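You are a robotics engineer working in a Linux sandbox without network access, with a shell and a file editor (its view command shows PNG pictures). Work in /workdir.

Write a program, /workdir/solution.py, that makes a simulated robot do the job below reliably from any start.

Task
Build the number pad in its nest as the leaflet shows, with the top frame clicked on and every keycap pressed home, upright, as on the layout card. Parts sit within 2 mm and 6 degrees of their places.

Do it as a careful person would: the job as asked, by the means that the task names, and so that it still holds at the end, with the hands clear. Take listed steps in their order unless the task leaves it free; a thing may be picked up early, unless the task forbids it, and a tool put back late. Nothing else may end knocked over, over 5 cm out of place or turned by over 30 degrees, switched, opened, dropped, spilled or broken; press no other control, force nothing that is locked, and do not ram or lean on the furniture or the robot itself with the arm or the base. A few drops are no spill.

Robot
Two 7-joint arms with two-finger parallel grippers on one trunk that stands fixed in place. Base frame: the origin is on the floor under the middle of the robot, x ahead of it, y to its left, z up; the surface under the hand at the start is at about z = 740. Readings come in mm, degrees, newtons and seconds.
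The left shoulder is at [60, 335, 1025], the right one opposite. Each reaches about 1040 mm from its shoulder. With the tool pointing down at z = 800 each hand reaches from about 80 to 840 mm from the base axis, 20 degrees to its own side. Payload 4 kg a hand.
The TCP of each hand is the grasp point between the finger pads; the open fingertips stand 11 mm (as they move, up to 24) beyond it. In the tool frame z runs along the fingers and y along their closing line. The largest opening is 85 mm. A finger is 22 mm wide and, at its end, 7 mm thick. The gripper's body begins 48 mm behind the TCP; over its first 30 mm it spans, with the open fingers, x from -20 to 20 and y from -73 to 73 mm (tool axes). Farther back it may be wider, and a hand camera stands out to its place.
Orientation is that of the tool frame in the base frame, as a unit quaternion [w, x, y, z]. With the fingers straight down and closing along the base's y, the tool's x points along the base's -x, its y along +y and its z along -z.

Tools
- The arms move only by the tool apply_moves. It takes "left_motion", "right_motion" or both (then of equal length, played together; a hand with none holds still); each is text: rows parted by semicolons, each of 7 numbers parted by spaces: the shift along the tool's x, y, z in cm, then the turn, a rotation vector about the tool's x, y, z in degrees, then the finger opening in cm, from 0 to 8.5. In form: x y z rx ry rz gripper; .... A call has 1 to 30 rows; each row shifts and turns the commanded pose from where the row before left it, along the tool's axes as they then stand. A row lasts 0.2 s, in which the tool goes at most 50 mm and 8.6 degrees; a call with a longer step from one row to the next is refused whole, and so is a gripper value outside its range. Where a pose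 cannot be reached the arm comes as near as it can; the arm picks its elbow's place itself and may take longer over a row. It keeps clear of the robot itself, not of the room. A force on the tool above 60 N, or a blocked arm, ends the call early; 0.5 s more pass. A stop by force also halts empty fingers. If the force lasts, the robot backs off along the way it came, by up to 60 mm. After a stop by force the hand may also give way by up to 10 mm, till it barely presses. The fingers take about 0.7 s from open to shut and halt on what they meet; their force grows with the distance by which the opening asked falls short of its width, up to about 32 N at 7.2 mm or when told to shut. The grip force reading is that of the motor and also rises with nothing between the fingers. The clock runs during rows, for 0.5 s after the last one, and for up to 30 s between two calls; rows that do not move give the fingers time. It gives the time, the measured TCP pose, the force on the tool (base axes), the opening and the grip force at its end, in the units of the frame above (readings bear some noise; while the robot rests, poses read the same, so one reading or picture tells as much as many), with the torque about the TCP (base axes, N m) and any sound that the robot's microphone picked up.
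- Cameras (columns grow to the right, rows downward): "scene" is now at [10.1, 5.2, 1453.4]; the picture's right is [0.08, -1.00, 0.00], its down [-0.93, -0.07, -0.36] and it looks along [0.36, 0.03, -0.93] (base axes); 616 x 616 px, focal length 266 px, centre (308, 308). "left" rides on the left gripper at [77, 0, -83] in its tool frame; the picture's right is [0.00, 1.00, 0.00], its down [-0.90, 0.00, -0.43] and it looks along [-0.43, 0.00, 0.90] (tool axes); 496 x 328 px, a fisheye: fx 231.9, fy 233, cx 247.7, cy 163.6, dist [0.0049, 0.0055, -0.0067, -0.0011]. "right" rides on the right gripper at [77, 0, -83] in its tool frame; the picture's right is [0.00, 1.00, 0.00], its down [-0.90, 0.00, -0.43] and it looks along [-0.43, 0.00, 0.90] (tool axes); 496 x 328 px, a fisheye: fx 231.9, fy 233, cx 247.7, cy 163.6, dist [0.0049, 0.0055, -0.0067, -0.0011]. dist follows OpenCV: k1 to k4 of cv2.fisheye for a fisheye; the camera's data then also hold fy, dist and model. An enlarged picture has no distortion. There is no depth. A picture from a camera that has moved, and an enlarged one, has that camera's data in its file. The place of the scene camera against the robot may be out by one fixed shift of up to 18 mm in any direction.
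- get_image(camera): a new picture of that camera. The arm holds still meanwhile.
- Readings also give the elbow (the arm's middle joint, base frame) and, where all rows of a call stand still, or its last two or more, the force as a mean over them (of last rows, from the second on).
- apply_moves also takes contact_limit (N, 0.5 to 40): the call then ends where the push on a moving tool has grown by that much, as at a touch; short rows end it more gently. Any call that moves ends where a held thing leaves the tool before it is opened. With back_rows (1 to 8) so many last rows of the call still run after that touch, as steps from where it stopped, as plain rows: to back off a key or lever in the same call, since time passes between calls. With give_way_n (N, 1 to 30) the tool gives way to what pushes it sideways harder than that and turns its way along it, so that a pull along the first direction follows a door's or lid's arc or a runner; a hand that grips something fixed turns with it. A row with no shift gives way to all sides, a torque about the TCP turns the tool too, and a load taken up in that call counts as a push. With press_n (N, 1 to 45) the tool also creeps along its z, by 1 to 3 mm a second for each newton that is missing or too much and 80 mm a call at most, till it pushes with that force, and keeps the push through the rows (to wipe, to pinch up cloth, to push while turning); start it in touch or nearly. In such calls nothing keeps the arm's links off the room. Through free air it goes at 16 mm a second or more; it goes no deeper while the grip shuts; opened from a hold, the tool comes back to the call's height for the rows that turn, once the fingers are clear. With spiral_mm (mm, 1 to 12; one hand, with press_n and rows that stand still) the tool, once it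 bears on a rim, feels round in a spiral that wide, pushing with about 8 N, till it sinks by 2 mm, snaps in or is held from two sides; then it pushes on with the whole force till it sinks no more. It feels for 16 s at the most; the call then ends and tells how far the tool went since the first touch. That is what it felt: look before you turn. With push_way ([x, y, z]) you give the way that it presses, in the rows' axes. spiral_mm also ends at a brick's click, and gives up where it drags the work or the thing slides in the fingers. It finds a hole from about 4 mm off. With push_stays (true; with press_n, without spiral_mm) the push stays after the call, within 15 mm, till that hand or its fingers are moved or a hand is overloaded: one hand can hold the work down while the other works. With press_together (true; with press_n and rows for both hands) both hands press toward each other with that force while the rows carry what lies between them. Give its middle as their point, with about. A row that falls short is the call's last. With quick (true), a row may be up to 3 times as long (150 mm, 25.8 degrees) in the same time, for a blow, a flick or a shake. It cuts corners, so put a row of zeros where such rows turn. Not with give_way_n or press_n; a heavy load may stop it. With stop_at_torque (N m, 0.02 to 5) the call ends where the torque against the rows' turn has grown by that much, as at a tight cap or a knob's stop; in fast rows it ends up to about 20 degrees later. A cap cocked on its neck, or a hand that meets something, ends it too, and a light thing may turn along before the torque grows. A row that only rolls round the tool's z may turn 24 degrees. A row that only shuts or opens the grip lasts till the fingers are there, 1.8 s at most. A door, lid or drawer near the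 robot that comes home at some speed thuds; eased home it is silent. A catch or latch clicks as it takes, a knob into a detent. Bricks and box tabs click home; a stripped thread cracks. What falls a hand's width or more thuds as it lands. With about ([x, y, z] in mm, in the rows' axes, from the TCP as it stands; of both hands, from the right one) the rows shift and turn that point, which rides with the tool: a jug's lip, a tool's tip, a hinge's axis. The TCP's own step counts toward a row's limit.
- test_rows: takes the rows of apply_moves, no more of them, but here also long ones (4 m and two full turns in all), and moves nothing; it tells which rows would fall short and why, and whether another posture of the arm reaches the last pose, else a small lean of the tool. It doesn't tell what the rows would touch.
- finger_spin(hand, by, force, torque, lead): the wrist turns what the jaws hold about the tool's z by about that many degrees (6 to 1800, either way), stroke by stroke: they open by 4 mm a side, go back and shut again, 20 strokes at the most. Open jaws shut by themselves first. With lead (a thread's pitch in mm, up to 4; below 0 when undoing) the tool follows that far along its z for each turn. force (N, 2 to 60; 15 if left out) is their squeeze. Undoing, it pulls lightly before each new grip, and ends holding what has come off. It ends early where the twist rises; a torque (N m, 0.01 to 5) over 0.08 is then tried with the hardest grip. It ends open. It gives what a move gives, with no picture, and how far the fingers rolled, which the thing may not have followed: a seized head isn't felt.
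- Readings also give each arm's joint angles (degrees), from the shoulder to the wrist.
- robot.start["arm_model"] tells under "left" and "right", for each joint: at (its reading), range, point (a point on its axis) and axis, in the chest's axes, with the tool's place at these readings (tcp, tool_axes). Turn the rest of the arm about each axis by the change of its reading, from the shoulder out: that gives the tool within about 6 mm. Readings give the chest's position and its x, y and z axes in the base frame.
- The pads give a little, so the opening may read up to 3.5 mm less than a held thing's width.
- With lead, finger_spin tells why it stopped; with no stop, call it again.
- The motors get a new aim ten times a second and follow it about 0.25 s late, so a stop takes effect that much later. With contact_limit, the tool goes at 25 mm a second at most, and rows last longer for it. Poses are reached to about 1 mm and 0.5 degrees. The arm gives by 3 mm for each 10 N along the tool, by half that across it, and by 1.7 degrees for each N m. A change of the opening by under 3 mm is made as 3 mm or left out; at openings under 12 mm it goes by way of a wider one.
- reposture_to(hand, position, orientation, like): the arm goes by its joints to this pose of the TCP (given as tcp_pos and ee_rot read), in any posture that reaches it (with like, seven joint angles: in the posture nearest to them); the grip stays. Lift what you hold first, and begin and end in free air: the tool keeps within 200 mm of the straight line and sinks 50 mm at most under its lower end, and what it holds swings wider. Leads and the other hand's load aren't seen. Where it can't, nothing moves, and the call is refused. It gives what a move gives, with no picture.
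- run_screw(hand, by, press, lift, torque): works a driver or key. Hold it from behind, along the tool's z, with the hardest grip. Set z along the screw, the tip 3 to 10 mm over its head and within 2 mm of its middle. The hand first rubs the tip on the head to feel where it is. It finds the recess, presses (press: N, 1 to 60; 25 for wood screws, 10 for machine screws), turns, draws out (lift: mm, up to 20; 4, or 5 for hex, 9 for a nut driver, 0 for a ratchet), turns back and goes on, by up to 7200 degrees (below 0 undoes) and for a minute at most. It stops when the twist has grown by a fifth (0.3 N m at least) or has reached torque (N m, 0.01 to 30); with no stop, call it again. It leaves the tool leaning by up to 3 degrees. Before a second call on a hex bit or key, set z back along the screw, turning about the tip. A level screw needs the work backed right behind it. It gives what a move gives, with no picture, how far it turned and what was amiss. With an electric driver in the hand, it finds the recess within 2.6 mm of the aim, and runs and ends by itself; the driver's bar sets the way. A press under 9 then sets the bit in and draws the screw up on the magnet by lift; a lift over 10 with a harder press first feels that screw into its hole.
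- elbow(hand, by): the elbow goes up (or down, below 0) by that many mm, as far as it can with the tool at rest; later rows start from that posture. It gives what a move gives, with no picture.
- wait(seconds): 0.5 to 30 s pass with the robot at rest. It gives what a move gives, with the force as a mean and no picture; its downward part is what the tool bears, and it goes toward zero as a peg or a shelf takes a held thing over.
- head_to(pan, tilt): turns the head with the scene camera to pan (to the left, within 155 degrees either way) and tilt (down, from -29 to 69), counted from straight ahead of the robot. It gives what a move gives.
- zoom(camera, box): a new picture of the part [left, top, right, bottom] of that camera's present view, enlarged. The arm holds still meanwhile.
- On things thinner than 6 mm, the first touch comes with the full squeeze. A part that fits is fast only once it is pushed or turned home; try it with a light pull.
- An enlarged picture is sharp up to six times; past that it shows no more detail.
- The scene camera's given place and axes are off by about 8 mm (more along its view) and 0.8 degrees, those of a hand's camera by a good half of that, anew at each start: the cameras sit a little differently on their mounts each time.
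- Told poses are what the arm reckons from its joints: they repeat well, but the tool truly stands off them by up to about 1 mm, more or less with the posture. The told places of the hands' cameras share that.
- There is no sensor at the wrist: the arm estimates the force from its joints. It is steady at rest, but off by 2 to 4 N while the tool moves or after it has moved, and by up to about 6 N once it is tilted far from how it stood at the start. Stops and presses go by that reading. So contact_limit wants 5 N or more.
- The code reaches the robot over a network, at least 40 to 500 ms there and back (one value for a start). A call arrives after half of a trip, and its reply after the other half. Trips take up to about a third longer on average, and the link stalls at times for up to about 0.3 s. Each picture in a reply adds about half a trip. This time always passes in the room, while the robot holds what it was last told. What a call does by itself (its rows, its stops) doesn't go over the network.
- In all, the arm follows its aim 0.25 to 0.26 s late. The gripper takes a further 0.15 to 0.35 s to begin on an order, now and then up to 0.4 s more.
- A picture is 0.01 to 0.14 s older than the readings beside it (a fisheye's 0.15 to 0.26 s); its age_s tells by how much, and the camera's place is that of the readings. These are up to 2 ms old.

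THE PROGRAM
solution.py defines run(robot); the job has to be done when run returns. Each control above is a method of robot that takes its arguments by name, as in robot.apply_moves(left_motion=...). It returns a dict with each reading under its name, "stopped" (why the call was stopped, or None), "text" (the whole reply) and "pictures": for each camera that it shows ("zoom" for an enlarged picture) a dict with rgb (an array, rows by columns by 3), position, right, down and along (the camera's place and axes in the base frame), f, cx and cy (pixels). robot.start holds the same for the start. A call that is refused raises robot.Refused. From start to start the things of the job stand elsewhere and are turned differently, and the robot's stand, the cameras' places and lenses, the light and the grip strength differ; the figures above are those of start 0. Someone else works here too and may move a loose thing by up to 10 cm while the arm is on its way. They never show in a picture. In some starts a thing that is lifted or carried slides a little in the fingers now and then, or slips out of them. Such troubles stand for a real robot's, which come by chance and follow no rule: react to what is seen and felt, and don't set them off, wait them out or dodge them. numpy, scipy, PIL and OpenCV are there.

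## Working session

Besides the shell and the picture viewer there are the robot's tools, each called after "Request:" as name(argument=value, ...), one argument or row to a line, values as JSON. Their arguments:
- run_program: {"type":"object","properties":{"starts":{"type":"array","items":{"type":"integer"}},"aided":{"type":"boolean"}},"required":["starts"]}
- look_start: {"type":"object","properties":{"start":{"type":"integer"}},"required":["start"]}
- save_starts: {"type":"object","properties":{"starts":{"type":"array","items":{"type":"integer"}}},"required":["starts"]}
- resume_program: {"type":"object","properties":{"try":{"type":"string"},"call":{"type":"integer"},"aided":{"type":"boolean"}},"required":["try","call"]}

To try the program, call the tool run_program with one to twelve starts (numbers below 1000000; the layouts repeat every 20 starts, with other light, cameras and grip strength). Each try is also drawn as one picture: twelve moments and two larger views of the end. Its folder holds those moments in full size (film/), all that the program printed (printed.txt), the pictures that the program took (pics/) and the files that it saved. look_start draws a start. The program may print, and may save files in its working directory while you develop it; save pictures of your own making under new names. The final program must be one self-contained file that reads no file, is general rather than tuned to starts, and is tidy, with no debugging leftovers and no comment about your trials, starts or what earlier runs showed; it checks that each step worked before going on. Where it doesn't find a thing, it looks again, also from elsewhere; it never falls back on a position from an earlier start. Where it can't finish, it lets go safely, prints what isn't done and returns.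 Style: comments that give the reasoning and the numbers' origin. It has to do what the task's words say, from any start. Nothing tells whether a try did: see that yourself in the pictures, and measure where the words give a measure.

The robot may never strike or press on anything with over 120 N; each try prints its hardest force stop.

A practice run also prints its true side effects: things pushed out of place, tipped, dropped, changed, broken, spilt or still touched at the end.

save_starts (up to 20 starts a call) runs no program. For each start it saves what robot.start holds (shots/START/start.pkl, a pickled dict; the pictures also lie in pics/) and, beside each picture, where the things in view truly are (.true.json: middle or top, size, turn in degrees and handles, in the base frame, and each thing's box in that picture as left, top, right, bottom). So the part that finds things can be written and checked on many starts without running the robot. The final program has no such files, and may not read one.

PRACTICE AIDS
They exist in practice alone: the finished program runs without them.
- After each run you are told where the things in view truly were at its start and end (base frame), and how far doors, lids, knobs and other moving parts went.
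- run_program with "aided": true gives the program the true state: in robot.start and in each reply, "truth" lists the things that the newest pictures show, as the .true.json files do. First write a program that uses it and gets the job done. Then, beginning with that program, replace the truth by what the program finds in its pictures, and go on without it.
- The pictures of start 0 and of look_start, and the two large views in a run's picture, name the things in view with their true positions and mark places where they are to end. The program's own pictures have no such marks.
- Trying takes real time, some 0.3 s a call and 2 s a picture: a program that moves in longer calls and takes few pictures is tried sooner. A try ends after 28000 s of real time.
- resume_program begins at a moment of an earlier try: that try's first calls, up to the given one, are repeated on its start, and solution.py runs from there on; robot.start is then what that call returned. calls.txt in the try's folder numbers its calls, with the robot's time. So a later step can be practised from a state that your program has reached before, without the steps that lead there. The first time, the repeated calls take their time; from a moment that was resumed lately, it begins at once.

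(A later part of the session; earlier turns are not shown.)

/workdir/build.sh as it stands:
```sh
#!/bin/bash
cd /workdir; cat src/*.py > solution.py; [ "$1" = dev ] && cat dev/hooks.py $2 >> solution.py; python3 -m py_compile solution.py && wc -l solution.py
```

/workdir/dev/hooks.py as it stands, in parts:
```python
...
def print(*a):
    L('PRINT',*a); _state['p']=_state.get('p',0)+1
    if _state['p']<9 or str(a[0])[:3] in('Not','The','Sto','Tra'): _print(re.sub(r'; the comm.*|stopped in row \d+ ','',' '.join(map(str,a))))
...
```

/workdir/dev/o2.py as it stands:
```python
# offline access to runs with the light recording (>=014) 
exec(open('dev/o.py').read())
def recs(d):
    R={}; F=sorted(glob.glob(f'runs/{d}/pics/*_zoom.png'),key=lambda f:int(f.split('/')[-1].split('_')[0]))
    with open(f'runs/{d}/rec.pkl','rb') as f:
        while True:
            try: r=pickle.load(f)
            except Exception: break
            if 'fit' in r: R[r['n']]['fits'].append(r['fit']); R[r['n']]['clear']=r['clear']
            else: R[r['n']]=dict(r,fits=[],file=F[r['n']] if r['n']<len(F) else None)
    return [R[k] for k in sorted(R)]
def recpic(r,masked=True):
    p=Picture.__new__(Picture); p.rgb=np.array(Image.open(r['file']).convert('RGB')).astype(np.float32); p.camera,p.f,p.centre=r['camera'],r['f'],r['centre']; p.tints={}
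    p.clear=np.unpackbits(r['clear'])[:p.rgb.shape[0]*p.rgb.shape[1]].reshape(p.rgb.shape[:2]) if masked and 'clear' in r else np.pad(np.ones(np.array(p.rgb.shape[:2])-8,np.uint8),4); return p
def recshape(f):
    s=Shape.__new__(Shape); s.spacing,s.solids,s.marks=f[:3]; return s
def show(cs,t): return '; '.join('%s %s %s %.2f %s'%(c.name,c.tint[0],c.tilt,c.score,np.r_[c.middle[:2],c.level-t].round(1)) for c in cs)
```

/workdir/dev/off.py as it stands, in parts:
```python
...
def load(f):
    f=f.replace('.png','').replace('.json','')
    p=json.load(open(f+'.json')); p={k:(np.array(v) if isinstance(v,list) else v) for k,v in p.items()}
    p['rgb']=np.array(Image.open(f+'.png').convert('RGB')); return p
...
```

```bash
cd /workdir; ./build.sh dev; cat dev/hooks.py; cat dev/e9.py
```

```text
1739 solution.py


# ---- development only
import pickle, traceback, sys, time as _time
_log=open('log.txt','w'); _recf=open('rec.pkl','wb'); _state={'t':0,'n':0,'limit':1500}
def L(*a): _log.write('%6.1f '%_state['t']+' '.join(str(x) for x in a)+'\n'); _log.flush()
def REC(**k): pickle.dump(k,_recf); _recf.flush()
np.set_printoptions(precision=2,suppress=True,linewidth=200)
def _who(n=2):
    f=sys._getframe(n); names=[]
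    while f and len(names)<3:
        if f.f_code.co_name not in('w','look','<listcomp>','<genexpr>','attempt','build','run','<module>'): names.append(f.f_code.co_name)
        f=f.f_back
    return '<'.join(names)
_print=print
def print(*a):
    L('PRINT',*a); _state['p']=_state.get('p',0)+1
    if _state['p']<9 or str(a[0])[:3] in('Not','The','Sto','Tra'): _print(re.sub(r'; the comm.*|stopped in row \d+ ','',' '.join(map(str,a))))
def _hook():
    global fit
    mv=Arm.move
    def w(self,goal=None,grip=None,*a,**k):
        who=_who(); h=len(self.heard)
        if _state['t']>_state['limit']: raise RuntimeError('dev time limit')
        try: return mv(self,goal,grip,*a,**k)
        finally:
            _state['t']=self.readings['t']; T=self.tool
            L(' ',self.side[0],who,T[:3,3],'yaw %.0f'%yaw_of(T@DOWN),'' if goal is None else 'err %s'%(T-goal)[:3,3],'open %.1f/%.0fN'%(self.opening,self.readings[self.side+'_finger_force']),'F',np.array(self.readings[self.side+'_contact_force']).round(),'q',self.joints.round().astype(int),(self.readings['stopped'] or '').replace('the force on the tool changed by as much as was asked','TOUCH'),self.heard[h:])
    Arm.move=w
    lk=Camera.look
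    def w(self,point,radius,carrier=np.eye(4)):
        p=lk(self,point,radius,carrier); p.n=_state['n']; _state['n']+=1; j=_state['job']
        REC(n=p.n,who=_who(),cam=self.name,camera=p.camera,f=p.f,centre=p.centre,tool=carrier,point=point,t=_state['t'],done=list(j.done),nest=[a.nest for a in j.arms],opening=[a.opening for a in j.arms]); L('PIC',p.n,self.name,_who()); return p
    Camera.look=w
    ft=fit
    def w(picture,shape,T,doubt,reaches=(2.0,1.0,.6),prior=None,axes=np.eye(3)):
        R,a=ft(picture,shape,T,doubt,reaches,prior,axes); who=_who()
        if not who.startswith('identify'):
            P=T if prior is None else prior
            L('FIT',who.split('<')[0],'%.2f'%a,step_of(R),'d',np.r_[(R-P)[:3,3]@axes,rotvec(R[:3,:3]@P[:3,:3].T)@axes]); REC(n=picture.n,fit=(shape.spacing,shape.solids,shape.marks,R,P,a),clear=np.packbits(picture.clear))
        return R,a
    fit=w
    ci=Job.caps_in
    def w(self,picture,nest,*a,**k):
        t=_time.process_time(); r=ci(self,picture,nest,*a,**k); L('CAPS %.1fs'%(_time.process_time()-t),'; '.join('%s %s %s %.2f %s'%(c.name,c.tint[0],c.tilt,c.score,np.r_[c.middle[:2],c.level-nest[2,3]].round(1)) for c in r))
        for c in r: s=cap_shape(c.tint,c.name); REC(n=picture.n,fit=(s.spacing,s.solids,s.marks,c.pose,c.pose,c.score),clear=np.packbits(picture.clear))
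        return r
    Job.caps_in=w
    for nm in('lay','fit_key','in_holes','press','insert','calibrate'):
        def mk(f,nm):
            def w(self,*a,**k):
                if nm in('lay','fit_key'): L('==',nm,getattr(a[0],'name',a[0]))
                r=f(self,*a,**k); L('RET',nm,r,step_of(a[0].camera.error) if nm=='calibrate' else ''); return r
            return w
        setattr(Job,nm,mk(getattr(Job,nm),nm))
    ini=Job.__init__
    def w(self,robot): ini(self,robot); _state['job']=self
    Job.__init__=w
_hook(); _run=run
def run(robot):
    t0=_time.process_time()
    try: _run(robot)
    except Exception: print(traceback.format_exc()[-700:])
    finally: L('cpu',_time.process_time()-t0)
# chaos test: drop layers on their way to the nest
import random
_state["limit"]=1500
def _chaos():
    pl=Job.place_layer; dropped=Counter()
    def w(self,arm,layer,held):
        rnd=random.Random(int(abs(arm.tool[0,3]*1000)))
        if not dropped[layer.name]:
            dropped[layer.name]+=1
            hover=raised(arm.nest,PINS+10)@np.linalg.inv(held)
            arm.go(raised(arm.aim,max(0,hover[2,3]-arm.aim[2,3])),row_mm=15)
            path=arm.route(arm.joints,arm.aim,hover)[0]
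            k=rnd.randrange(0,len(path)-1) if layer is not TOP_FRAME else rnd.randrange(1,len(path)-1)
            steps=[step_of(np.linalg.inv(A)@B) for A,B in zip([arm.aim]+path,path)]
            rows=[' '.join('%.4f'%v for v in(*s[:3]/10,*s[3:],(arm.grip if i<k else layer.width+9)/10)) for i,s in enumerate(steps)]
            L('CHAOS',layer.name,'row',k,len(rows),apply(np.linalg.inv(arm.nest),path[k][:3,3]))
            arm.readings=self.robot.apply_moves(**{arm.side+'_motion':';'.join(rows[:30])})
            arm.aim=arm.tool; arm.move(still=2)
        return pl(self,arm,layer,held)
    Job.place_layer=w
    def fk(self,name): raise Mishap('end of test')
    Job.fit_key=fk
    at=Job.attempt
    def w3(self,what,step,tries):
        if what.startswith('key'): raise Mishap('end of test')
        return at(self,what,step,tries)
    Job.attempt=w3
_chaos()
```

Request:
run_program(
  starts=[61,62,63,64,46,55],
)

```text
start 61: the program ran to its end; ended at 486 s after 361 calls; force stops 0; side effects: none; picture: runs/030_start61/film.png
truly, at the start (base frame, mm): green membrane middle [425.0, 309.0, 757.0], turned -66.0 degrees; blue dome sheet middle [461.0, 229.0, 759.0], turned -66.0 degrees; top frame middle [389.0, 389.0, 761.0], turned -66.0 degrees; seven keycap middle [310.0, 73.0, 749.0], turned -122.0 degrees; eight keycap middle [497.0, -45.0, 749.0], turned -29.0 degrees; nine keycap middle [288.0, 226.0, 749.0], turned 60.0 degrees; four keycap middle [448.0, -294.0, 749.0], turned -67.0 degrees; five keycap middle [522.0, 5.0, 749.0], turned 54.0 degrees; six keycap middle [272.0, 132.0, 749.0], turned 106.0 degrees; one keycap middle [360.0, -23.0, 749.0], turned -118.0 degrees; two keycap middle [539.0, 93.0, 749.0],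 turned 151.0 degrees; three keycap middle [285.0, -70.0, 749.0], turned 16.0 degrees; zero keycap middle [536.0, 44.0, 749.0], turned 71.0 degrees; delete keycap middle [319.0, -301.0, 749.0], turned -62.0 degrees; enter keycap middle [504.0, -199.0, 749.0], turned -56.0 degrees; leaflet middle [674.0, 167.0, 873.0], turned -89.0 degrees
truly, at the end (base frame, mm): green membrane middle [411.0, 76.0, 755.0], turned -90.0 degrees; blue dome sheet middle [410.0, 76.0, 758.0], turned -90.0 degrees; top frame middle [410.0, 76.0, 766.0], turned -90.0 degrees; seven keycap middle [431.0, 95.0, 772.0], turned -90.0 degrees; eight keycap middle [431.0, 76.0, 772.0], turned -90.0 degrees; nine keycap middle [431.0, 57.0, 772.0], turned -91.0 degrees; four keycap middle [412.0, 95.0, 772.0], turned -90.0 degrees; five keycap middle [412.0, 76.0, 772.0], turned -89.0 degrees; six keycap middle [412.0, 57.0, 772.0], turned -90.0 degrees; one keycap middle [393.0, 95.0, 772.0], turned -90.0 degrees; two keycap middle [393.0, 76.0, 772.0], turned -88.0 degrees; three keycap middle [393.0, 57.0, 772.0], turned -90.0 degrees; zero keycap middle [374.0, 94.0, 772.0], turned -89.0 degrees; delete keycap middle [374.0, 75.0, 772.0], turned -90.0 degrees; enter keycap middle [374.0, 56.0, 772.0], turned -90.0 degrees; blue dome box middle [375.0, -520.0, 748.0], turned -90.0 degrees
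key 1: it is not in the fingers
The number pad is built.

start 62: the program ran to its end; ended at 6 s after 3 calls; force stops 0; side effects: none; picture: runs/030_start62/film.png
truly, at the start (base frame, mm): green membrane middle [500.0, 182.0, 757.0], turned -61.0 degrees; blue dome sheet middle [543.0, 105.0, 759.0], turned -61.0 degrees; top frame middle [458.0, 259.0, 761.0], turned -61.0 degrees; seven keycap middle [595.0, -235.0, 749.0], turned 36.0 degrees; eight keycap middle [587.0, -124.0, 749.0], turned -74.0 degrees; nine keycap middle [538.0, -176.0, 749.0], turned -139.0 degrees; four keycap middle [307.0, 5.0, 749.0], turned -175.0 degrees; five keycap middle [271.0, -218.0, 749.0], turned 96.0 degrees; six keycap middle [311.0, -261.0, 749.0], turned -4.0 degrees; one keycap middle [587.0, -382.0, 749.0], turned -100.0 degrees; two keycap middle [430.0, -190.0, 749.0], turned 19.0 degrees; three keycap middle [380.0, -407.0, 749.0], turned 107.0 degrees; zero keycap middle [558.0, -335.0, 749.0], turned -141.0 degrees; delete keycap middle [554.0, -241.0, 749.0], turned -171.0 degrees; enter keycap middle [325.0, -187.0, 749.0], turned -27.0 degrees; key layout card middle [747.0, -348.0, 873.0], turned -69.0 degrees
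truly, at the end (base frame, mm): green membrane middle [500.0, 182.0, 757.0], turned -61.0 degrees; blue dome sheet middle [543.0, 105.0, 759.0], turned -61.0 degrees; top frame middle [458.0, 259.0, 761.0], turned -61.0 degrees; seven keycap middle [595.0, -235.0, 749.0], turned 36.0 degrees; eight keycap middle [587.0, -124.0, 749.0], turned -74.0 degrees; nine keycap middle [538.0, -176.0, 749.0], turned -139.0 degrees; four keycap middle [307.0, 5.0, 749.0], turned -175.0 degrees; five keycap middle [271.0, -218.0, 749.0], turned 96.0 degrees; six keycap middle [311.0, -261.0, 749.0], turned -4.0 degrees; one keycap middle [587.0, -382.0, 749.0], turned -100.0 degrees; two keycap middle [430.0, -190.0, 749.0], turned 19.0 degrees; three keycap middle [380.0, -407.0, 749.0], turned 107.0 degrees; zero keycap middle [558.0, -335.0, 749.0], turned -141.0 degrees; delete keycap middle [554.0, -241.0, 749.0], turned -171.0 degrees; enter keycap middle [325.0, -187.0, 749.0], turned -27.0 degrees; yellow plug middle [403.0, 562.0, 746.0], turned -180.0 degrees
the right camera: the right arm has no way there
the right camera: the right arm has no way there
the right camera: the right arm has no way there
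Stopped: gave up on the right camera
Not done: green membrane, blue dome sheet, top frame, 7, 8, 9, 4, 5, 6, 1, 2, 3, 0, DEL, ENT

start 63: the program ran to its end; ended at 549 s after 345 calls; force stops 0; side effects: none; picture: runs/030_start63/film.png
truly, at the start (base frame, mm): green membrane middle [576.0, 240.0, 757.0], turned -81.0 degrees; blue dome sheet middle [590.0, 153.0, 759.0], turned -81.0 degrees; top frame middle [563.0, 327.0, 761.0], turned -81.0 degrees; seven keycap middle [623.0, -132.0, 749.0], turned 145.0 degrees; eight keycap middle [342.0, -336.0, 749.0], turned 143.0 degrees; nine keycap middle [478.0, 94.0, 749.0], turned -180.0 degrees; four keycap middle [574.0, -125.0, 749.0], turned 12.0 degrees; five keycap middle [480.0, -376.0, 749.0], turned -135.0 degrees; six keycap middle [433.0, 100.0, 749.0], turned 34.0 degrees; one keycap middle [347.0, -279.0, 749.0], turned 93.0 degrees; two keycap middle [370.0, 37.0, 749.0], turned -118.0 degrees; three keycap middle [620.0, -184.0, 749.0], turned 134.0 degrees; zero keycap middle [618.0, 44.0, 749.0], turned 65.0 degrees; delete keycap middle [395.0, -23.0, 749.0], turned 1.0 degrees; enter keycap middle [621.0, -7.0, 749.0], turned -150.0 degrees; keycap carrier middle [510.0, -240.0, 745.0], turned -90.0 degrees
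truly, at the end (base frame, mm): green membrane middle [510.0, -24.0, 755.0], turned -89.0 degrees; blue dome sheet middle [510.0, -24.0, 758.0], turned -90.0 degrees; top frame middle [510.0, -24.0, 766.0], turned -90.0 degrees; seven keycap middle [531.0, -5.0, 772.0], turned -90.0 degrees; eight keycap middle [531.0, -24.0, 772.0], turned -90.0 degrees; nine keycap middle [531.0, -43.0, 772.0], turned -90.0 degrees; four keycap middle [512.0, -5.0, 772.0], turned -90.0 degrees; five keycap middle [512.0, -24.0, 772.0], turned -90.0 degrees; six keycap middle [512.0, -43.0, 772.0], turned -90.0 degrees; one keycap middle [493.0, -5.0, 772.0], turned -90.0 degrees; two keycap middle [493.0, -24.0, 772.0], turned -91.0 degrees; three keycap middle [493.0, -43.0, 772.0], turned -90.0 degrees; zero keycap middle [474.0, -5.0, 772.0], turned -90.0 degrees; delete keycap middle [474.0, -24.0, 772.0], turned -90.0 degrees; enter keycap middle [474.0, -43.0, 772.0], turned -88.0 degrees; blue plug middle [359.0, 577.0, 746.0], turned -180.0 degrees
The number pad is built.

start 64: the program ran to its end; ended at 635 s after 383 calls; force stops 0; side effects: none; picture: runs/030_start64/film.png
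truly, at the start (base frame, mm): green membrane middle [415.0, 297.0, 757.0], turned -78.0 degrees; blue dome sheet middle [432.0, 211.0, 759.0], turned -78.0 degrees; top frame middle [397.0, 383.0, 761.0], turned -78.0 degrees; seven keycap middle [536.0, -24.0, 749.0], turned 124.0 degrees; eight keycap middle [519.0, -262.0, 749.0], turned 39.0 degrees; nine keycap middle [585.0, -14.0, 749.0], turned 38.0 degrees; four keycap middle [265.0, -169.0, 749.0], turned -46.0 degrees; five keycap middle [239.0, 39.0, 749.0], turned 166.0 degrees; six keycap middle [243.0, 86.0, 749.0], turned -133.0 degrees; one keycap middle [402.0, -276.0, 749.0], turned 19.0 degrees; two keycap middle [214.0, -119.0, 749.0], turned 14.0 degrees; three keycap middle [307.0, 59.0, 749.0], turned 10.0 degrees; zero keycap middle [526.0, -111.0, 749.0], turned -33.0 degrees; delete keycap middle [250.0, -76.0, 749.0], turned 179.0 degrees; enter keycap middle [295.0, -302.0, 749.0], turned -127.0 degrees; key layout card middle [679.0, -183.0, 873.0], turned -102.0 degrees
truly, at the end (base frame, mm): green membrane middle [411.0, 76.0, 755.0], turned -90.0 degrees; blue dome sheet middle [410.0, 75.0, 758.0], turned -89.0 degrees; top frame middle [410.0, 75.0, 766.0], turned -90.0 degrees; seven keycap middle [431.0, 94.0, 772.0], turned -90.0 degrees; eight keycap middle [431.0, 75.0, 772.0], turned -89.0 degrees; nine keycap middle [431.0, 56.0, 772.0], turned -90.0 degrees; four keycap middle [412.0, 94.0, 772.0], turned -90.0 degrees; five keycap middle [412.0, 75.0, 772.0], turned -90.0 degrees; six keycap middle [412.0, 56.0, 772.0], turned -90.0 degrees; one keycap middle [393.0, 94.0, 772.0], turned -90.0 degrees; two keycap middle [393.0, 75.0, 772.0], turned -91.0 degrees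; three keycap middle [393.0, 56.0, 772.0], turned -90.0 degrees; zero keycap middle [374.0, 94.0, 772.0], turned -90.0 degrees; delete keycap middle [374.0, 75.0, 772.0], turned -90.0 degrees; enter keycap middle [374.0, 56.0, 772.0], turned -90.0 degrees; blue dome box middle [375.0, -520.0, 748.0], turned -90.0 degrees
the blue dome sheet: it is not in the fingers
key 7: it is not in the fingers
The number pad is built.

start 46: the program ran to its end; ended at 491 s after 344 calls; force stops 0; side effects: none; picture: runs/030_start46/film.png
truly, at the start (base frame, mm): green membrane middle [468.0, 198.0, 757.0], turned -93.0 degrees; blue dome sheet middle [464.0, 110.0, 759.0], turned -93.0 degrees; top frame middle [472.0, 286.0, 761.0], turned -93.0 degrees; seven keycap middle [315.0, -208.0, 749.0], turned 39.0 degrees; eight keycap middle [311.0, -143.0, 749.0], turned 83.0 degrees; nine keycap middle [297.0, -279.0, 749.0], turned -157.0 degrees; four keycap middle [304.0, -56.0, 749.0], turned 131.0 degrees; five keycap middle [562.0, -63.0, 749.0], turned 142.0 degrees; six keycap middle [282.0, 69.0, 749.0], turned 166.0 degrees; one keycap middle [375.0, -208.0, 749.0], turned 171.0 degrees; two keycap middle [285.0, -383.0, 749.0], turned 143.0 degrees; three keycap middle [567.0, 9.0, 749.0], turned 110.0 degrees; zero keycap middle [524.0, 27.0, 749.0], turned 36.0 degrees; delete keycap middle [568.0, -263.0, 749.0], turned -136.0 degrees; enter keycap middle [533.0, -178.0, 749.0], turned 148.0 degrees; keycap carrier middle [460.0, -290.0, 745.0], turned -90.0 degrees
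truly, at the end (base frame, mm): green membrane middle [461.0, -74.0, 755.0], turned -90.0 degrees; blue dome sheet middle [460.0, -75.0, 758.0], turned -90.0 degrees; top frame middle [460.0, -75.0, 766.0], turned -90.0 degrees; seven keycap middle [481.0, -56.0, 772.0], turned -91.0 degrees; eight keycap middle [481.0, -75.0, 772.0], turned -91.0 degrees; nine keycap middle [481.0, -94.0, 772.0], turned -89.0 degrees; four keycap middle [462.0, -56.0, 772.0], turned -90.0 degrees; five keycap middle [462.0, -75.0, 772.0], turned -90.0 degrees; six keycap middle [462.0, -94.0, 772.0], turned -90.0 degrees; one keycap middle [443.0, -56.0, 772.0], turned -91.0 degrees; two keycap middle [443.0, -75.0, 772.0], turned -90.0 degrees; three keycap middle [443.0, -94.0, 772.0], turned -90.0 degrees; zero keycap middle [424.0, -56.0, 772.0], turned -90.0 degrees; delete keycap middle [424.0, -75.0, 772.0], turned -91.0 degrees; enter keycap middle [424.0, -94.0, 772.0], turned -89.0 degrees; yellow plug middle [403.0, 561.0, 746.0], turned 180.0 degrees
The number pad is built.

start 55: the program ran to its end; ended at 524 s after 370 calls; force stops 0; side effects: none; picture: runs/030_start55/film.png
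truly, at the start (base frame, mm): green membrane middle [426.0, 238.0, 757.0], turned -115.0 degrees; blue dome sheet middle [388.0, 158.0, 759.0], turned -115.0 degrees; top frame middle [463.0, 318.0, 761.0], turned -115.0 degrees; seven keycap middle [502.0, -162.0, 749.0], turned -122.0 degrees; eight keycap middle [271.0, -243.0, 749.0], turned -178.0 degrees; nine keycap middle [518.0, -364.0, 749.0], turned -50.0 degrees; four keycap middle [497.0, -59.0, 748.0], turned 166.0 degrees; five keycap middle [277.0, -320.0, 749.0], turned 39.0 degrees; six keycap middle [220.0, 96.0, 749.0], turned -161.0 degrees; one keycap middle [547.0, 31.0, 749.0], turned 108.0 degrees; two keycap middle [235.0, -127.0, 749.0], turned -156.0 degrees; three keycap middle [474.0, 62.0, 749.0], turned -116.0 degrees; zero keycap middle [517.0, -216.0, 749.0], turned 143.0 degrees; delete keycap middle [570.0, -81.0, 749.0], turned -95.0 degrees; enter keycap middle [552.0, -126.0, 749.0], turned -105.0 degrees; key layout card middle [664.0, -315.0, 873.0], turned -84.0 degrees
truly, at the end (base frame, mm): green membrane middle [411.0, -25.0, 755.0], turned -90.0 degrees; blue dome sheet middle [410.0, -25.0, 758.0], turned -90.0 degrees; top frame middle [410.0, -24.0, 766.0], turned -90.0 degrees; seven keycap middle [431.0, -5.0, 772.0], turned -90.0 degrees; eight keycap middle [431.0, -24.0, 772.0], turned -89.0 degrees; nine keycap middle [431.0, -43.0, 772.0], turned -90.0 degrees; four keycap middle [412.0, -5.0, 772.0], turned -90.0 degrees; five keycap middle [412.0, -24.0, 772.0], turned -90.0 degrees; six keycap middle [412.0, -43.0, 772.0], turned -90.0 degrees; one keycap middle [393.0, -5.0, 772.0], turned -90.0 degrees; two keycap middle [393.0, -24.0, 772.0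], turned -90.0 degrees; three keycap middle [393.0, -43.0, 772.0], turned -90.0 degrees; zero keycap middle [374.0, -5.0, 772.0], turned -90.0 degrees; delete keycap middle [374.0, -24.0, 772.0], turned -90.0 degrees; enter keycap middle [374.0, -43.0, 772.0], turned -90.0 degrees; yellow plug middle [353.0, 612.0, 746.0], turned -180.0 degrees
The number pad is built.
```

```bash
cd /workdir; cat runs/030_start62/log.txt; cat runs/030_start62/calls.txt; ls runs/030_start62 runs/030_start62/pics
```

```text
   3.4   l park<use<clear_hands [ 400.4  449.5 1000.9] yaw 45 err [ 0.4 -0.5  0.9] open 85.2/0N F [-0.  0.  1.] q [-20  10  -1 104   0  66 154]  
   5.6   r park<use<clear_hands [ 399.2 -450.  1000.4] yaw -45 err [-0.8  0.   0.4] open 85.2/0N F [-1. -1.  0.] q [  41   35   96  106  -35   80 -162]  
   5.6 PIC 0 scene overview<find_nest<_run_code
   5.6 PRINT the right camera: the right arm has no way there
   5.6 PRINT the right camera: the right arm has no way there
   5.6 PRINT the right camera: the right arm has no way there
   5.6 PRINT Stopped: gave up on the right camera
   5.6 PRINT Not done: green membrane, blue dome sheet, top frame, 7, 8, 9, 4, 5, 6, 1, 2, 3, 0, DEL, ENT
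   5.6 cpu 0.17640597900000005
1 3.4 s apply_moves
2 5.6 s apply_moves
3 5.8 s zoom
runs/030_start62:
calls.txt
film
film.png
log.txt
pics
printed.txt
rec.pkl
solution.py

runs/030_start62/pics:
000_left.json
000_left.png
000_right.json
000_right.png
000_scene.json
000_scene.png
004_zoom.json
004_zoom.png
```

View /workdir/runs/030_start62/film.png

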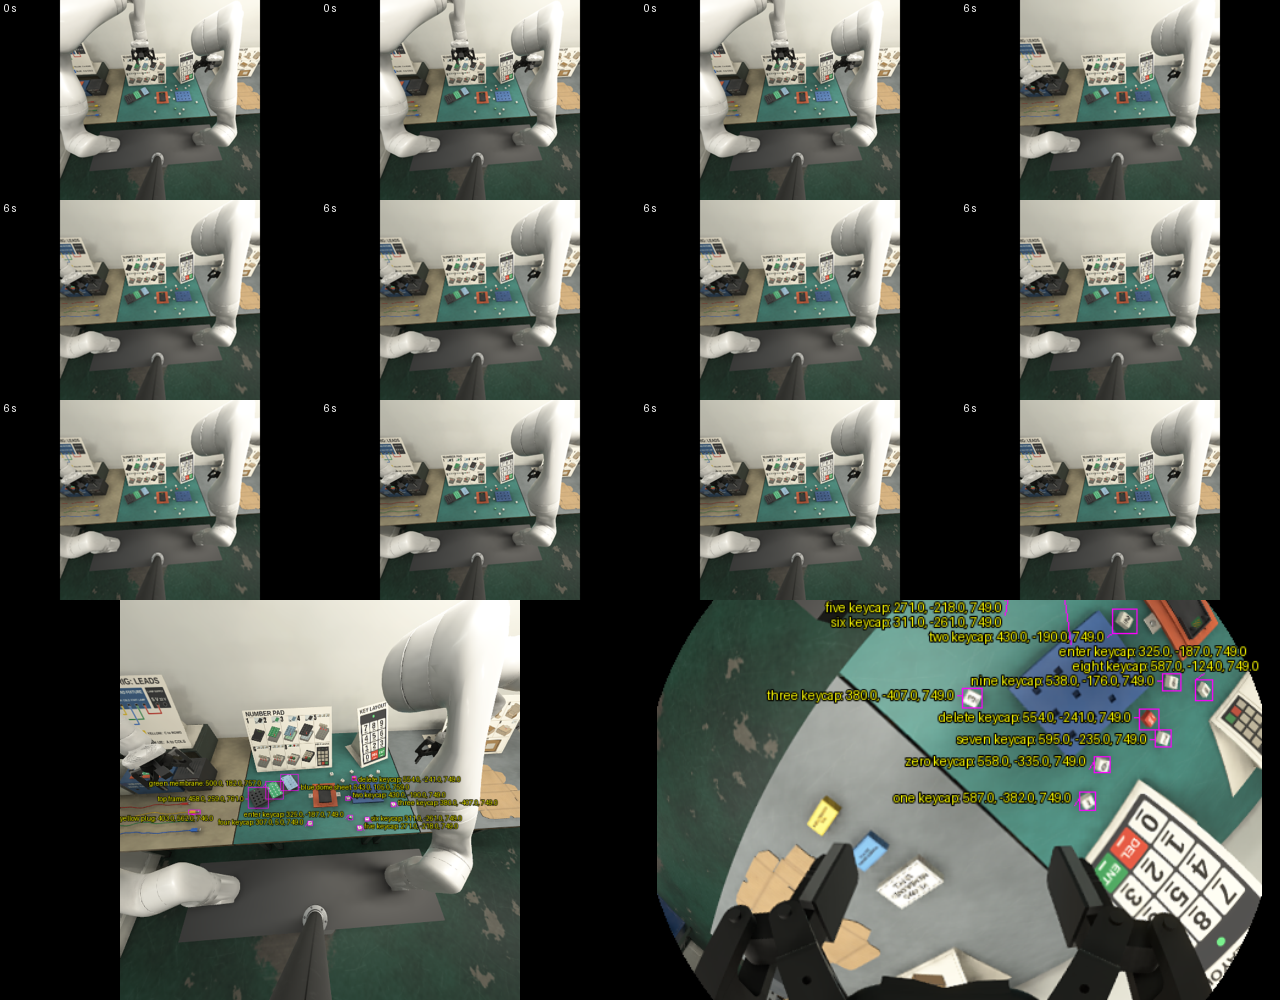

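Request:
save_starts(
  starts=[62],
)

```text
shots/62: start.pkl, pics/000_scene.true.json, pics/000_right.true.json, pics/000_left.true.json
```

```bash
cd /workdir; python3 - <<'E'
import pickle,glob,os,numpy as np
for s in sorted(os.listdir('shots'),key=int):
    d=pickle.load(open(f'shots/{s}/start.pkl','rb'))
    print(s,np.round(d['left_joint angles']).astype(int),np.round(d['right_joint angles']).astype(int),np.round(d['left_tcp_pos']),np.round(d['right_tcp_pos']), d['left_ee_rot'],d['right_ee_rot'])
print(d['arm_model']['right']['range'],d['arm_model']['left']['range'])
E
for f in runs/0{12,14,15,16,18,28,30}_start*/log.txt; do echo -n "$f "; head -2 $f | grep -o 'q \[.*\]' | tr '\n' ' '; echo; done
```

```text
0 [  4  14 -25  84   6  84 151] [ -6  19 -43  86  13  80 142] [ 426.  170. 1091.] [ 432. -155. 1061.] [-0.001, 0.0, 1.0, 0.0] [0.0, 0.0, 1.0, 0.0]
1 [-18  28 -53  80  22  82 146] [  2  20 -38  81  12  83 141] [ 498.  217. 1049.] [ 442. -128. 1074.] [0.0, 0.0, 1.0, 0.0] [0.0, 0.0, 1.0, 0.001]
2 [ 50  19   8  82  -3  80 138] [  18   33   52   82  -26   77 -146] [ 376.   13. 1056.] [ 541. -430.  991.] [0.0, 0.0, 1.0, 0.0] [0.001, -0.001, 1.0, 0.0]
3 [ -2  14 -31  87   7  81 150] [-32  34 -74  84  32  86 139] [ 424.  178. 1075.] [ 483. -249. 1050.] [-0.001, 0.0, 1.0, 0.0] [0.0, -0.001, 1.0, 0.001]
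4 [  3  14 -26  85   6  83 150] [-32  31 -69  86  29  82 142] [ 427.  168. 1085.] [ 480. -256. 1038.] [0.001, -0.003, 1.0, -0.003] [0.0, 0.0, 1.0, -0.001]
5 [-14  32 -51  83  25  77 142] [ -7  33 -45  80  23  76 141] [ 507.  195. 1008.] [ 517. -167.  997.] [0.0, -0.001, 1.0, 0.0] [0.0, 0.0, 1.0, 0.0]
6 [ 14  24 -27  80  11  78 138] [-38  39 -81  91  39  84 134] [ 452.   83. 1033.] [ 473. -267. 1014.] [0.0, 0.0, 1.0, 0.0] [0.0, -0.001, 1.0, 0.0]
7 [ -8  20 -26  91   9  71 161] [-21  29 -58  79  24  85 145] [ 481.  252. 1009.] [ 496. -225. 1058.] [0.0, 0.0, 1.0, 0.0] [0.0, 0.002, 1.0, 0.0]
8 [ -2  33 -42  74  22  81 141] [-40  30 -78  82  29  90 145] [ 523.  145. 1024.] [ 464. -283. 1089.] [0.0, -0.001, 1.0, 0.0] [0.001, -0.001, 1.0, 0.0]
9 [  0  17 -35  86  10  80 145] [-32  33 -70  87  31  81 140] [ 433.  156. 1062.] [ 482. -252. 1028.] [0.0, -0.001, 1.0, 0.0] [0.0, 0.0, 1.0, 0.0]
10 [ -9  23 -31  87  12  73 156] [-12  32 -48  85  25  74 142] [ 491.  234. 1015.] [ 508. -192.  988.] [0.001, -0.001, 1.0, -0.001] [0.001, 0.0, 1.0, 0.0]
11 [-19  30 -54  84  24  79 144] [-21  27 -49  90  21  73 149] [ 498.  218. 1025.] [ 485. -245. 1005.] [0.001, 0.001, 1.0, 0.0] [0.0, 0.0, 1.0, 0.0]
12 [-13  16 -28  82   7  84 165] [-17  28 -50  79  21  83 147] [ 468.  277. 1087.] [ 499. -216. 1056.] [0.001, -0.002, 1.0, 0.0] [0.0, 0.0, 1.0, 0.0]
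13 [ 17  35 -23  55  13  93 144] [-50  36 -90  91  36  89 140] [ 539.   75. 1079.] [ 443. -316. 1059.] [0.0, -0.001, 1.0, 0.001] [0.001, 0.0, 1.0, 0.0]
14 [ -8  24 -34  81  13  80 154] [-18  15 -50  90  12  80 147] [ 498.  218. 1047.] [ 417. -195. 1071.] [0.0, 0.0, 1.0, 0.0] [0.001, 0.0, 1.0, 0.001]
15 [-16  26 -48  78  19  84 149] [-26  34 -63  90  31  75 139] [ 497.  218. 1061.] [ 490. -236.  990.] [0.0, 0.0, 1.0, 0.0] [0.001, 0.0, 1.0, 0.0]
16 [  7  20 -30  84  10  78 142] [-53  36 -92  91  36  90 141] [ 442.  126. 1047.] [ 435. -326. 1066.] [0.0, 0.0, 1.0, 0.0] [0.0, 0.001, 1.0, 0.001]
17 [-11  24 -38  79  14  82 153] [ -1  34 -40  78  22  76 140] [ 496.  221. 1062.] [ 526. -139.  989.] [0.0, 0.0, 1.0, -0.001] [0.001, 0.001, 1.0, 0.001]
18 [ 13  27 -36  68  15  90 134] [  25   23   50   93  -18   73 -152] [ 456.   63. 1093.] [ 482. -400. 1005.] [0.001, 0.0, 1.0, -0.001] [0.0, -0.001, 1.0, 0.002]
19 [ -9  30 -42  84  20  74 146] [-14  31 -49  84  23  76 144] [ 508.  194. 1000.] [ 504. -203. 1008.] [0.001, 0.001, 1.0, 0.0] [0.0, 0.0, 1.0, 0.0]
62 [ 23  36 -17  49  10  96 144] [  34   38   72   85  -37   83 -141] [ 541.   53. 1088.] [ 533. -382. 1001.] [0.0, -0.001, 1.0, 0.0] [0.001, -0.001, 1.0, 0.0]
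[[-175.0, 175.0], [-126.0, 126.0], [-175.0, 175.0], [2.0, 145.0], [-175.0, 175.0], [-117.0, 117.0], [-175.0, 175.0]] [[-175.0, 175.0], [-126.0, 126.0], [-175.0, 175.0], [2.0, 145.0], [-175.0, 175.0], [-117.0, 117.0], [-175.0, 175.0]]
runs/012_start25/log.txt q [-24   1  -4 115   0  64 156] q [-48   1 -27 114   1  64 155] 
runs/012_start26/log.txt q [-39   1 -19 115   0  64 156] q [-94  12 -83 114  13  66 140] 
runs/012_start28/log.txt q [-19   1   2 115   0  64 156] q [ -7   0  13 116   0  64 155] 
runs/012_start30/log.txt q [-45   2 -24 114   0  64 155] q [-84   5 -66 114   5  64 151] 
runs/012_start35/log.txt q [-29   1  -9 115   0  65 156] q [-92  10 -80 113  11  66 143] 
runs/012_start36/log.txt q [-31   1 -10 115   0  64 156] q [  5   0  26 116   0  64 156] 
runs/012_start38/log.txt q [-34   1 -14 114   0  64 156] q [ -3   0  18 116   0  64 156] 
runs/012_start39/log.txt q [-30   1 -10 115   0  65 155] q [-54   2 -34 114   1  64 155] 
runs/012_start40/log.txt q [-33   1 -12 115   0  64 156] q [-84   5 -67 114   5  65 150] 
runs/014_start26/log.txt q [-39   1 -19 115   0  64 155] q [-94  12 -83 114  13  66 140] 
runs/014_start30/log.txt q [-45   1 -24 115   0  64 155] q [-84   5 -66 114   5  64 151] 
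runs/014_start35/log.txt q [-29   1  -9 115   0  64 155] q [-93  10 -80 114  10  65 144] 
runs/015_start44/log.txt q [-45  12 -31 103   7  66 147] q [-72  27 -75 103  27  72 125] 
runs/015_start48/log.txt q [-35  11 -18 104   4  66 151] q [-72  26 -74 102  26  72 126] 
runs/015_start56/log.txt q [-25  10  -6 104   1  65 154] q [-71  23 -70 103  23  70 129] 
runs/015_start58/log.txt q [-32  11 -15 104   3  66 152] q [-20  10   0 104   0  66 155] 
runs/015_start59/log.txt q [-30  11 -12 104   2  66 152] q [-42  12 -26 104   6  66 148] 
runs/016_start44/log.txt q [-45  12 -31 103   7  66 147] q [-72  27 -75 103  27  72 125] 
runs/016_start45/log.txt q [-54  14 -42 103  10  66 144] q [-41  12 -25 104   5  66 149] 
runs/016_start48/log.txt q [-35  11 -18 104   3  66 151] q [-72  26 -74 103  26  72 126] 
runs/016_start56/log.txt q [-25  10  -6 104   1  65 154] q [-71  23 -70 103  23  70 129] 
runs/018_start42/log.txt q [-17  10   3 104  -1  66 155] q [-39  12 -23 104   5  66 149] 
runs/018_start49/log.txt q [-39  12 -24 104   5  66 149] q [-74  30 -80 103  30  74 121] 
runs/018_start52/log.txt q [-36  11 -20 104   4  66 150] q [-35  11 -19 104   4  66 150] 
runs/018_start53/log.txt q [-23  10  -3 104   0  66 154] q [-74  31 -81 102  32  75 120] 
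runs/018_start54/log.txt q [-41  12 -25 104   5  66 149] q [-67  20 -62 103  19  69 134] 
runs/018_start57/log.txt q [-50  13 -37 103   9  66 145] q [-48  13 -34 103   8  66 146] 
runs/028_start41/log.txt q [-32  11 -14 104   2  66 152] q [-41  12 -26 103   5  66 149] 
runs/028_start43/log.txt q [-36  11 -20 104   4  66 150] q [-72  25 -73 102  25  71 127] 
runs/028_start47/log.txt q [-47  13 -33 103   7  66 147] q [-58  15 -47 103  12  66 142] 
runs/028_start50/log.txt q [-51  14 -38 103   9  66 145] q [-58  16 -48 103  12  67 141] 
runs/028_start51/log.txt q [-44  12 -29 104   6  66 148] q [-39  12 -23 104   5  66 149] 
runs/028_start60/log.txt q [-29  11 -11 104   2  66 152] q [-57  15 -46 103  12  67 142] 
runs/030_start46/log.txt q [-21  10  -2 104   0  66 154] q [-68  21 -64 103  20  69 133] 
runs/030_start55/log.txt q [-45  12 -31 103   7  66 147] q [-66  19 -60 103  18  68 136] 
runs/030_start61/log.txt q [-69  21 -65 103  20  69 133] q [-40  12 -24 104   5  66 149] 
runs/030_start62/log.txt q [-20  10  -1 104   0  66 154] q [  41   35   96  106  -35   80 -162] 
runs/030_start63/log.txt q [-40  12 -24 104   5  66 149] q [-56  14 -44 103  11  66 143] 
runs/030_start64/log.txt q [-20  10   0 104   0  66 155] q [-74  29 -79 103  30  74 122] 
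```

```bash
cd /workdir; cat dev/a16.py; cat dev/o.py | head -60; grep -c reposture runs/0{18,19,25,27,28,29,30}_start*/calls.txt | grep -v ':0'; grep -h "park<" runs/0{18,28,30}_start*/log.txt | grep -o ' [lr] park\|q \[.*\]' | paste - - | awk '{gsub(/\[|\]/,""); print $1, int($6/15)*15}' | sort | uniq -c
```

```text
# offline planning check for all layouts
exec(open('dev/o2.py').read())
class R: pass
def job(s):
    r=R(); r.start=pickle.load(open(f'shots/{s}/start.pkl','rb')); j=Job(r)
    T=json.load(open(f'shots/{s}/pics/000_scene.true.json'))['things']; D={t['name']:t for t in T}
    p=Picture(r.start['pictures']['scene'])
    for cam in('left','right'):
        for t in json.load(open(f'shots/{s}/pics/000_{cam}.true.json'))['things']: D.setdefault(t['name'],t)
    if 'keycap carrier' in D: c=np.array(D['keycap carrier']['centre'])+[0,215,0]
    else: c=search(p,NEST,[flat(480,0,740)],300,3)[0][1][:3,3]
    j.nest=flat(c[0],c[1],740)
    seen=search(p,NEST,[j.nest],45,3)[0][1]; p.camera=pose(j.nest[:3,3]-seen[:3,3])@p.camera
    j.mat=Mat(p,j.nest)
    for a in j.arms:
        a.nest=j.nest; q=a.route(a.joints,a.tool,a.parking)[1]; x,y,z,w=Rotation.from_matrix(a.parking[:3,:3]).as_quat()
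        a.readings=dict(a.readings); a.readings[a.side+'_joint angles']=q; a.readings[a.side+'_tcp_pos']=a.parking[:3,3]; a.readings[a.side+'_ee_rot']=[w,x,y,z]; a.reset_posture=lambda:None
    return j,D
NAMES=dict(zip('seven eight nine four five six one two three zero delete enter'.split(),KEYS))
def kind(t,cap):
    if t.release is None: return t.arm.side[0]
    return t.arm.side[0]+'(%d>%d,lean%d,w%d)'%(cap.tilt,tilt_of(t.release),tilt_of(t.grasp@DOWN),t.width)
if sys.argv[0].endswith('a16.py'):
  for s in range(20):
    j,D=job(s); caps=[]; t0=time.time()
    for n,k in NAMES.items():
        t=D.get(n+' keycap')
        if not t: print('unseen',n); continue
        tilt=min((0,48,97,180),key=lambda a:abs(a-t['tilt']))
        caps.append(Cap(k if tilt==0 else None,CAP_TINTS[k],tilt,resting(np.r_[t['centre'][:2],t['foot_top_z'][0]],turn('z',t['yaw']+90)@turn('y',tilt)),1.1))
    j.loose=caps; j.done=[l.name for l in LAYERS]; out=[]
    for c in caps:
        try: out.append(kind(j.plan(c),c))
        except Mishap: out.append('NONE%s'%c.middle.round())
    print(s,j.nest[:2,3],' '.join(out),'spot',None if j.spot is None else j.spot[:2],'%.0fs'%(time.time()-t0), j.arms[0].joints.round() if s==0 else '')
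import glob,sys,time,json
from PIL import Image
for _f in ['dev/head.py']+sorted(glob.glob('src/*.py')): exec(open(_f).read())
np.set_printoptions(precision=2,suppress=True,linewidth=200)
S10=(10,15,16,18,19,8,5,1)
def data(s): return pickle.load(open(f'runs/010_start{s}/data.pkl','rb'))
def overlay(p,items,crop=None,size=None):
    k=3; im=cv2.resize(p.rgb.astype(np.uint8),None,fx=k,fy=k,interpolation=cv2.INTER_CUBIC)
    im[cv2.resize(p.clear,None,fx=k,fy=k)==0]//=2
    for shape,T in items:
        for tint,pts,px,n in shape.edges(p,T):
            for q,nn in zip(px,n):
                a=(q+.5)*k-.5; cv2.circle(im,tuple(np.round(a).astype(int).tolist()),2,(255,255,0),-1); cv2.line(im,tuple(np.round(a).astype(int).tolist()),tuple(np.round(a+nn*6).astype(int).tolist()),(255,0,255),1)
    if crop is not None:
        c=((p.project(crop[0])+.5)*k).astype(int); h=int(crop[1]*p.scale(crop[0])*k); im=cv2.getRectSubPix(im,(2*h,2*h),tuple(map(float,c)))
    return im if size is None else cv2.resize(im,(size,size),interpolation=cv2.INTER_AREA)
def sheet(ims,cols,out='pics/a.png'):
    ims=list(ims)
    while len(ims)%cols: ims.append(ims[0]*0)
    Image.fromarray(np.vstack([np.hstack(ims[i:i+cols]) for i in range(0,len(ims),cols)]).astype(np.uint8)).save(out)
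def six(T): return np.r_[T[:3,3],rotvec(T)]
from scipy.optimize import least_squares, minimize
PL=Shape(4,[('red',block(139.2,119.2,0,8))])
def solve_cam(views,table):
    corners=rectangle(140,120,8)
    def miss(x):
        N=flat(*(views[0][1][:2,3]+x[6:8]),table,yaw_of(views[0][1])+x[8])
        return np.r_[np.ravel([apply(tool@nudge(x[:6])@np.linalg.inv(tool)@seen,corners)-apply(N,corners) for tool,seen in views])/0.7, x[:6]/[5,5,5,.5,.5,.5]]
    r=least_squares(miss,np.zeros(9)); x=r.x
    return nudge(x[:6]),flat(*(views[0][1][:2,3]+x[6:8]),table,yaw_of(views[0][1])+x[8]),x,r.fun[:-6]*.7
def calib(d):
    out={}
    for h in('left','right'):
        views=[]
        for sh in d['shots']:
            if sh['tag']=='nest' and sh['cam']==h:
                p=Picture(sh['pic']); c=sh['truth']['bottom case']['centre']
                best=[]
                for dz in(-8,0,8):
                    sc,T=search(p,PL,[flat(c[0],c[1],740+dz,a) for a in(-3,0,3)],20,1.5)[0]; best.append((sc,T))
                T=max(best,key=lambda b:b[0])[1]
                T,q=fit(p,PL,T,[10,10,10,3,3,3],(5,2,1,.6)); views.append((sh['tool'],T))
        out[h]=solve_cam(views,740)
    return out
def pic(sh,cal):
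    if sh['cam']=='scene': return Picture(sh['pic'])
    return Picture(sh['pic'],sh['tool']@cal[sh['cam']][0]@np.linalg.inv(sh['tool']))
def cost(p,shape,T,reach=.8):
    m,n=match_edges(p,shape,T,reach); sc=p.scale(T[:3,3])
    e=((p.project(apply(T,m[:,:3]))-m[:,3:5])*m[:,5:]).sum(1)/sc
    return (np.sum(e**2/(e**2+.3**2))+(n-len(m)))/max(n,1)
runs/019_start52/calls.txt:1
runs/019_start53/calls.txt:2
runs/019_start57/calls.txt:3
     45 l -15
     51 l -30
     19 l -45
      6 l -60
      2 l -75
     29 l 0
      1 l 15
      1 l 90
      4 r -105
     25 r -15
     10 r -30
     32 r -45
     33 r -60
      6 r -75
      8 r 0
      2 r 90
```

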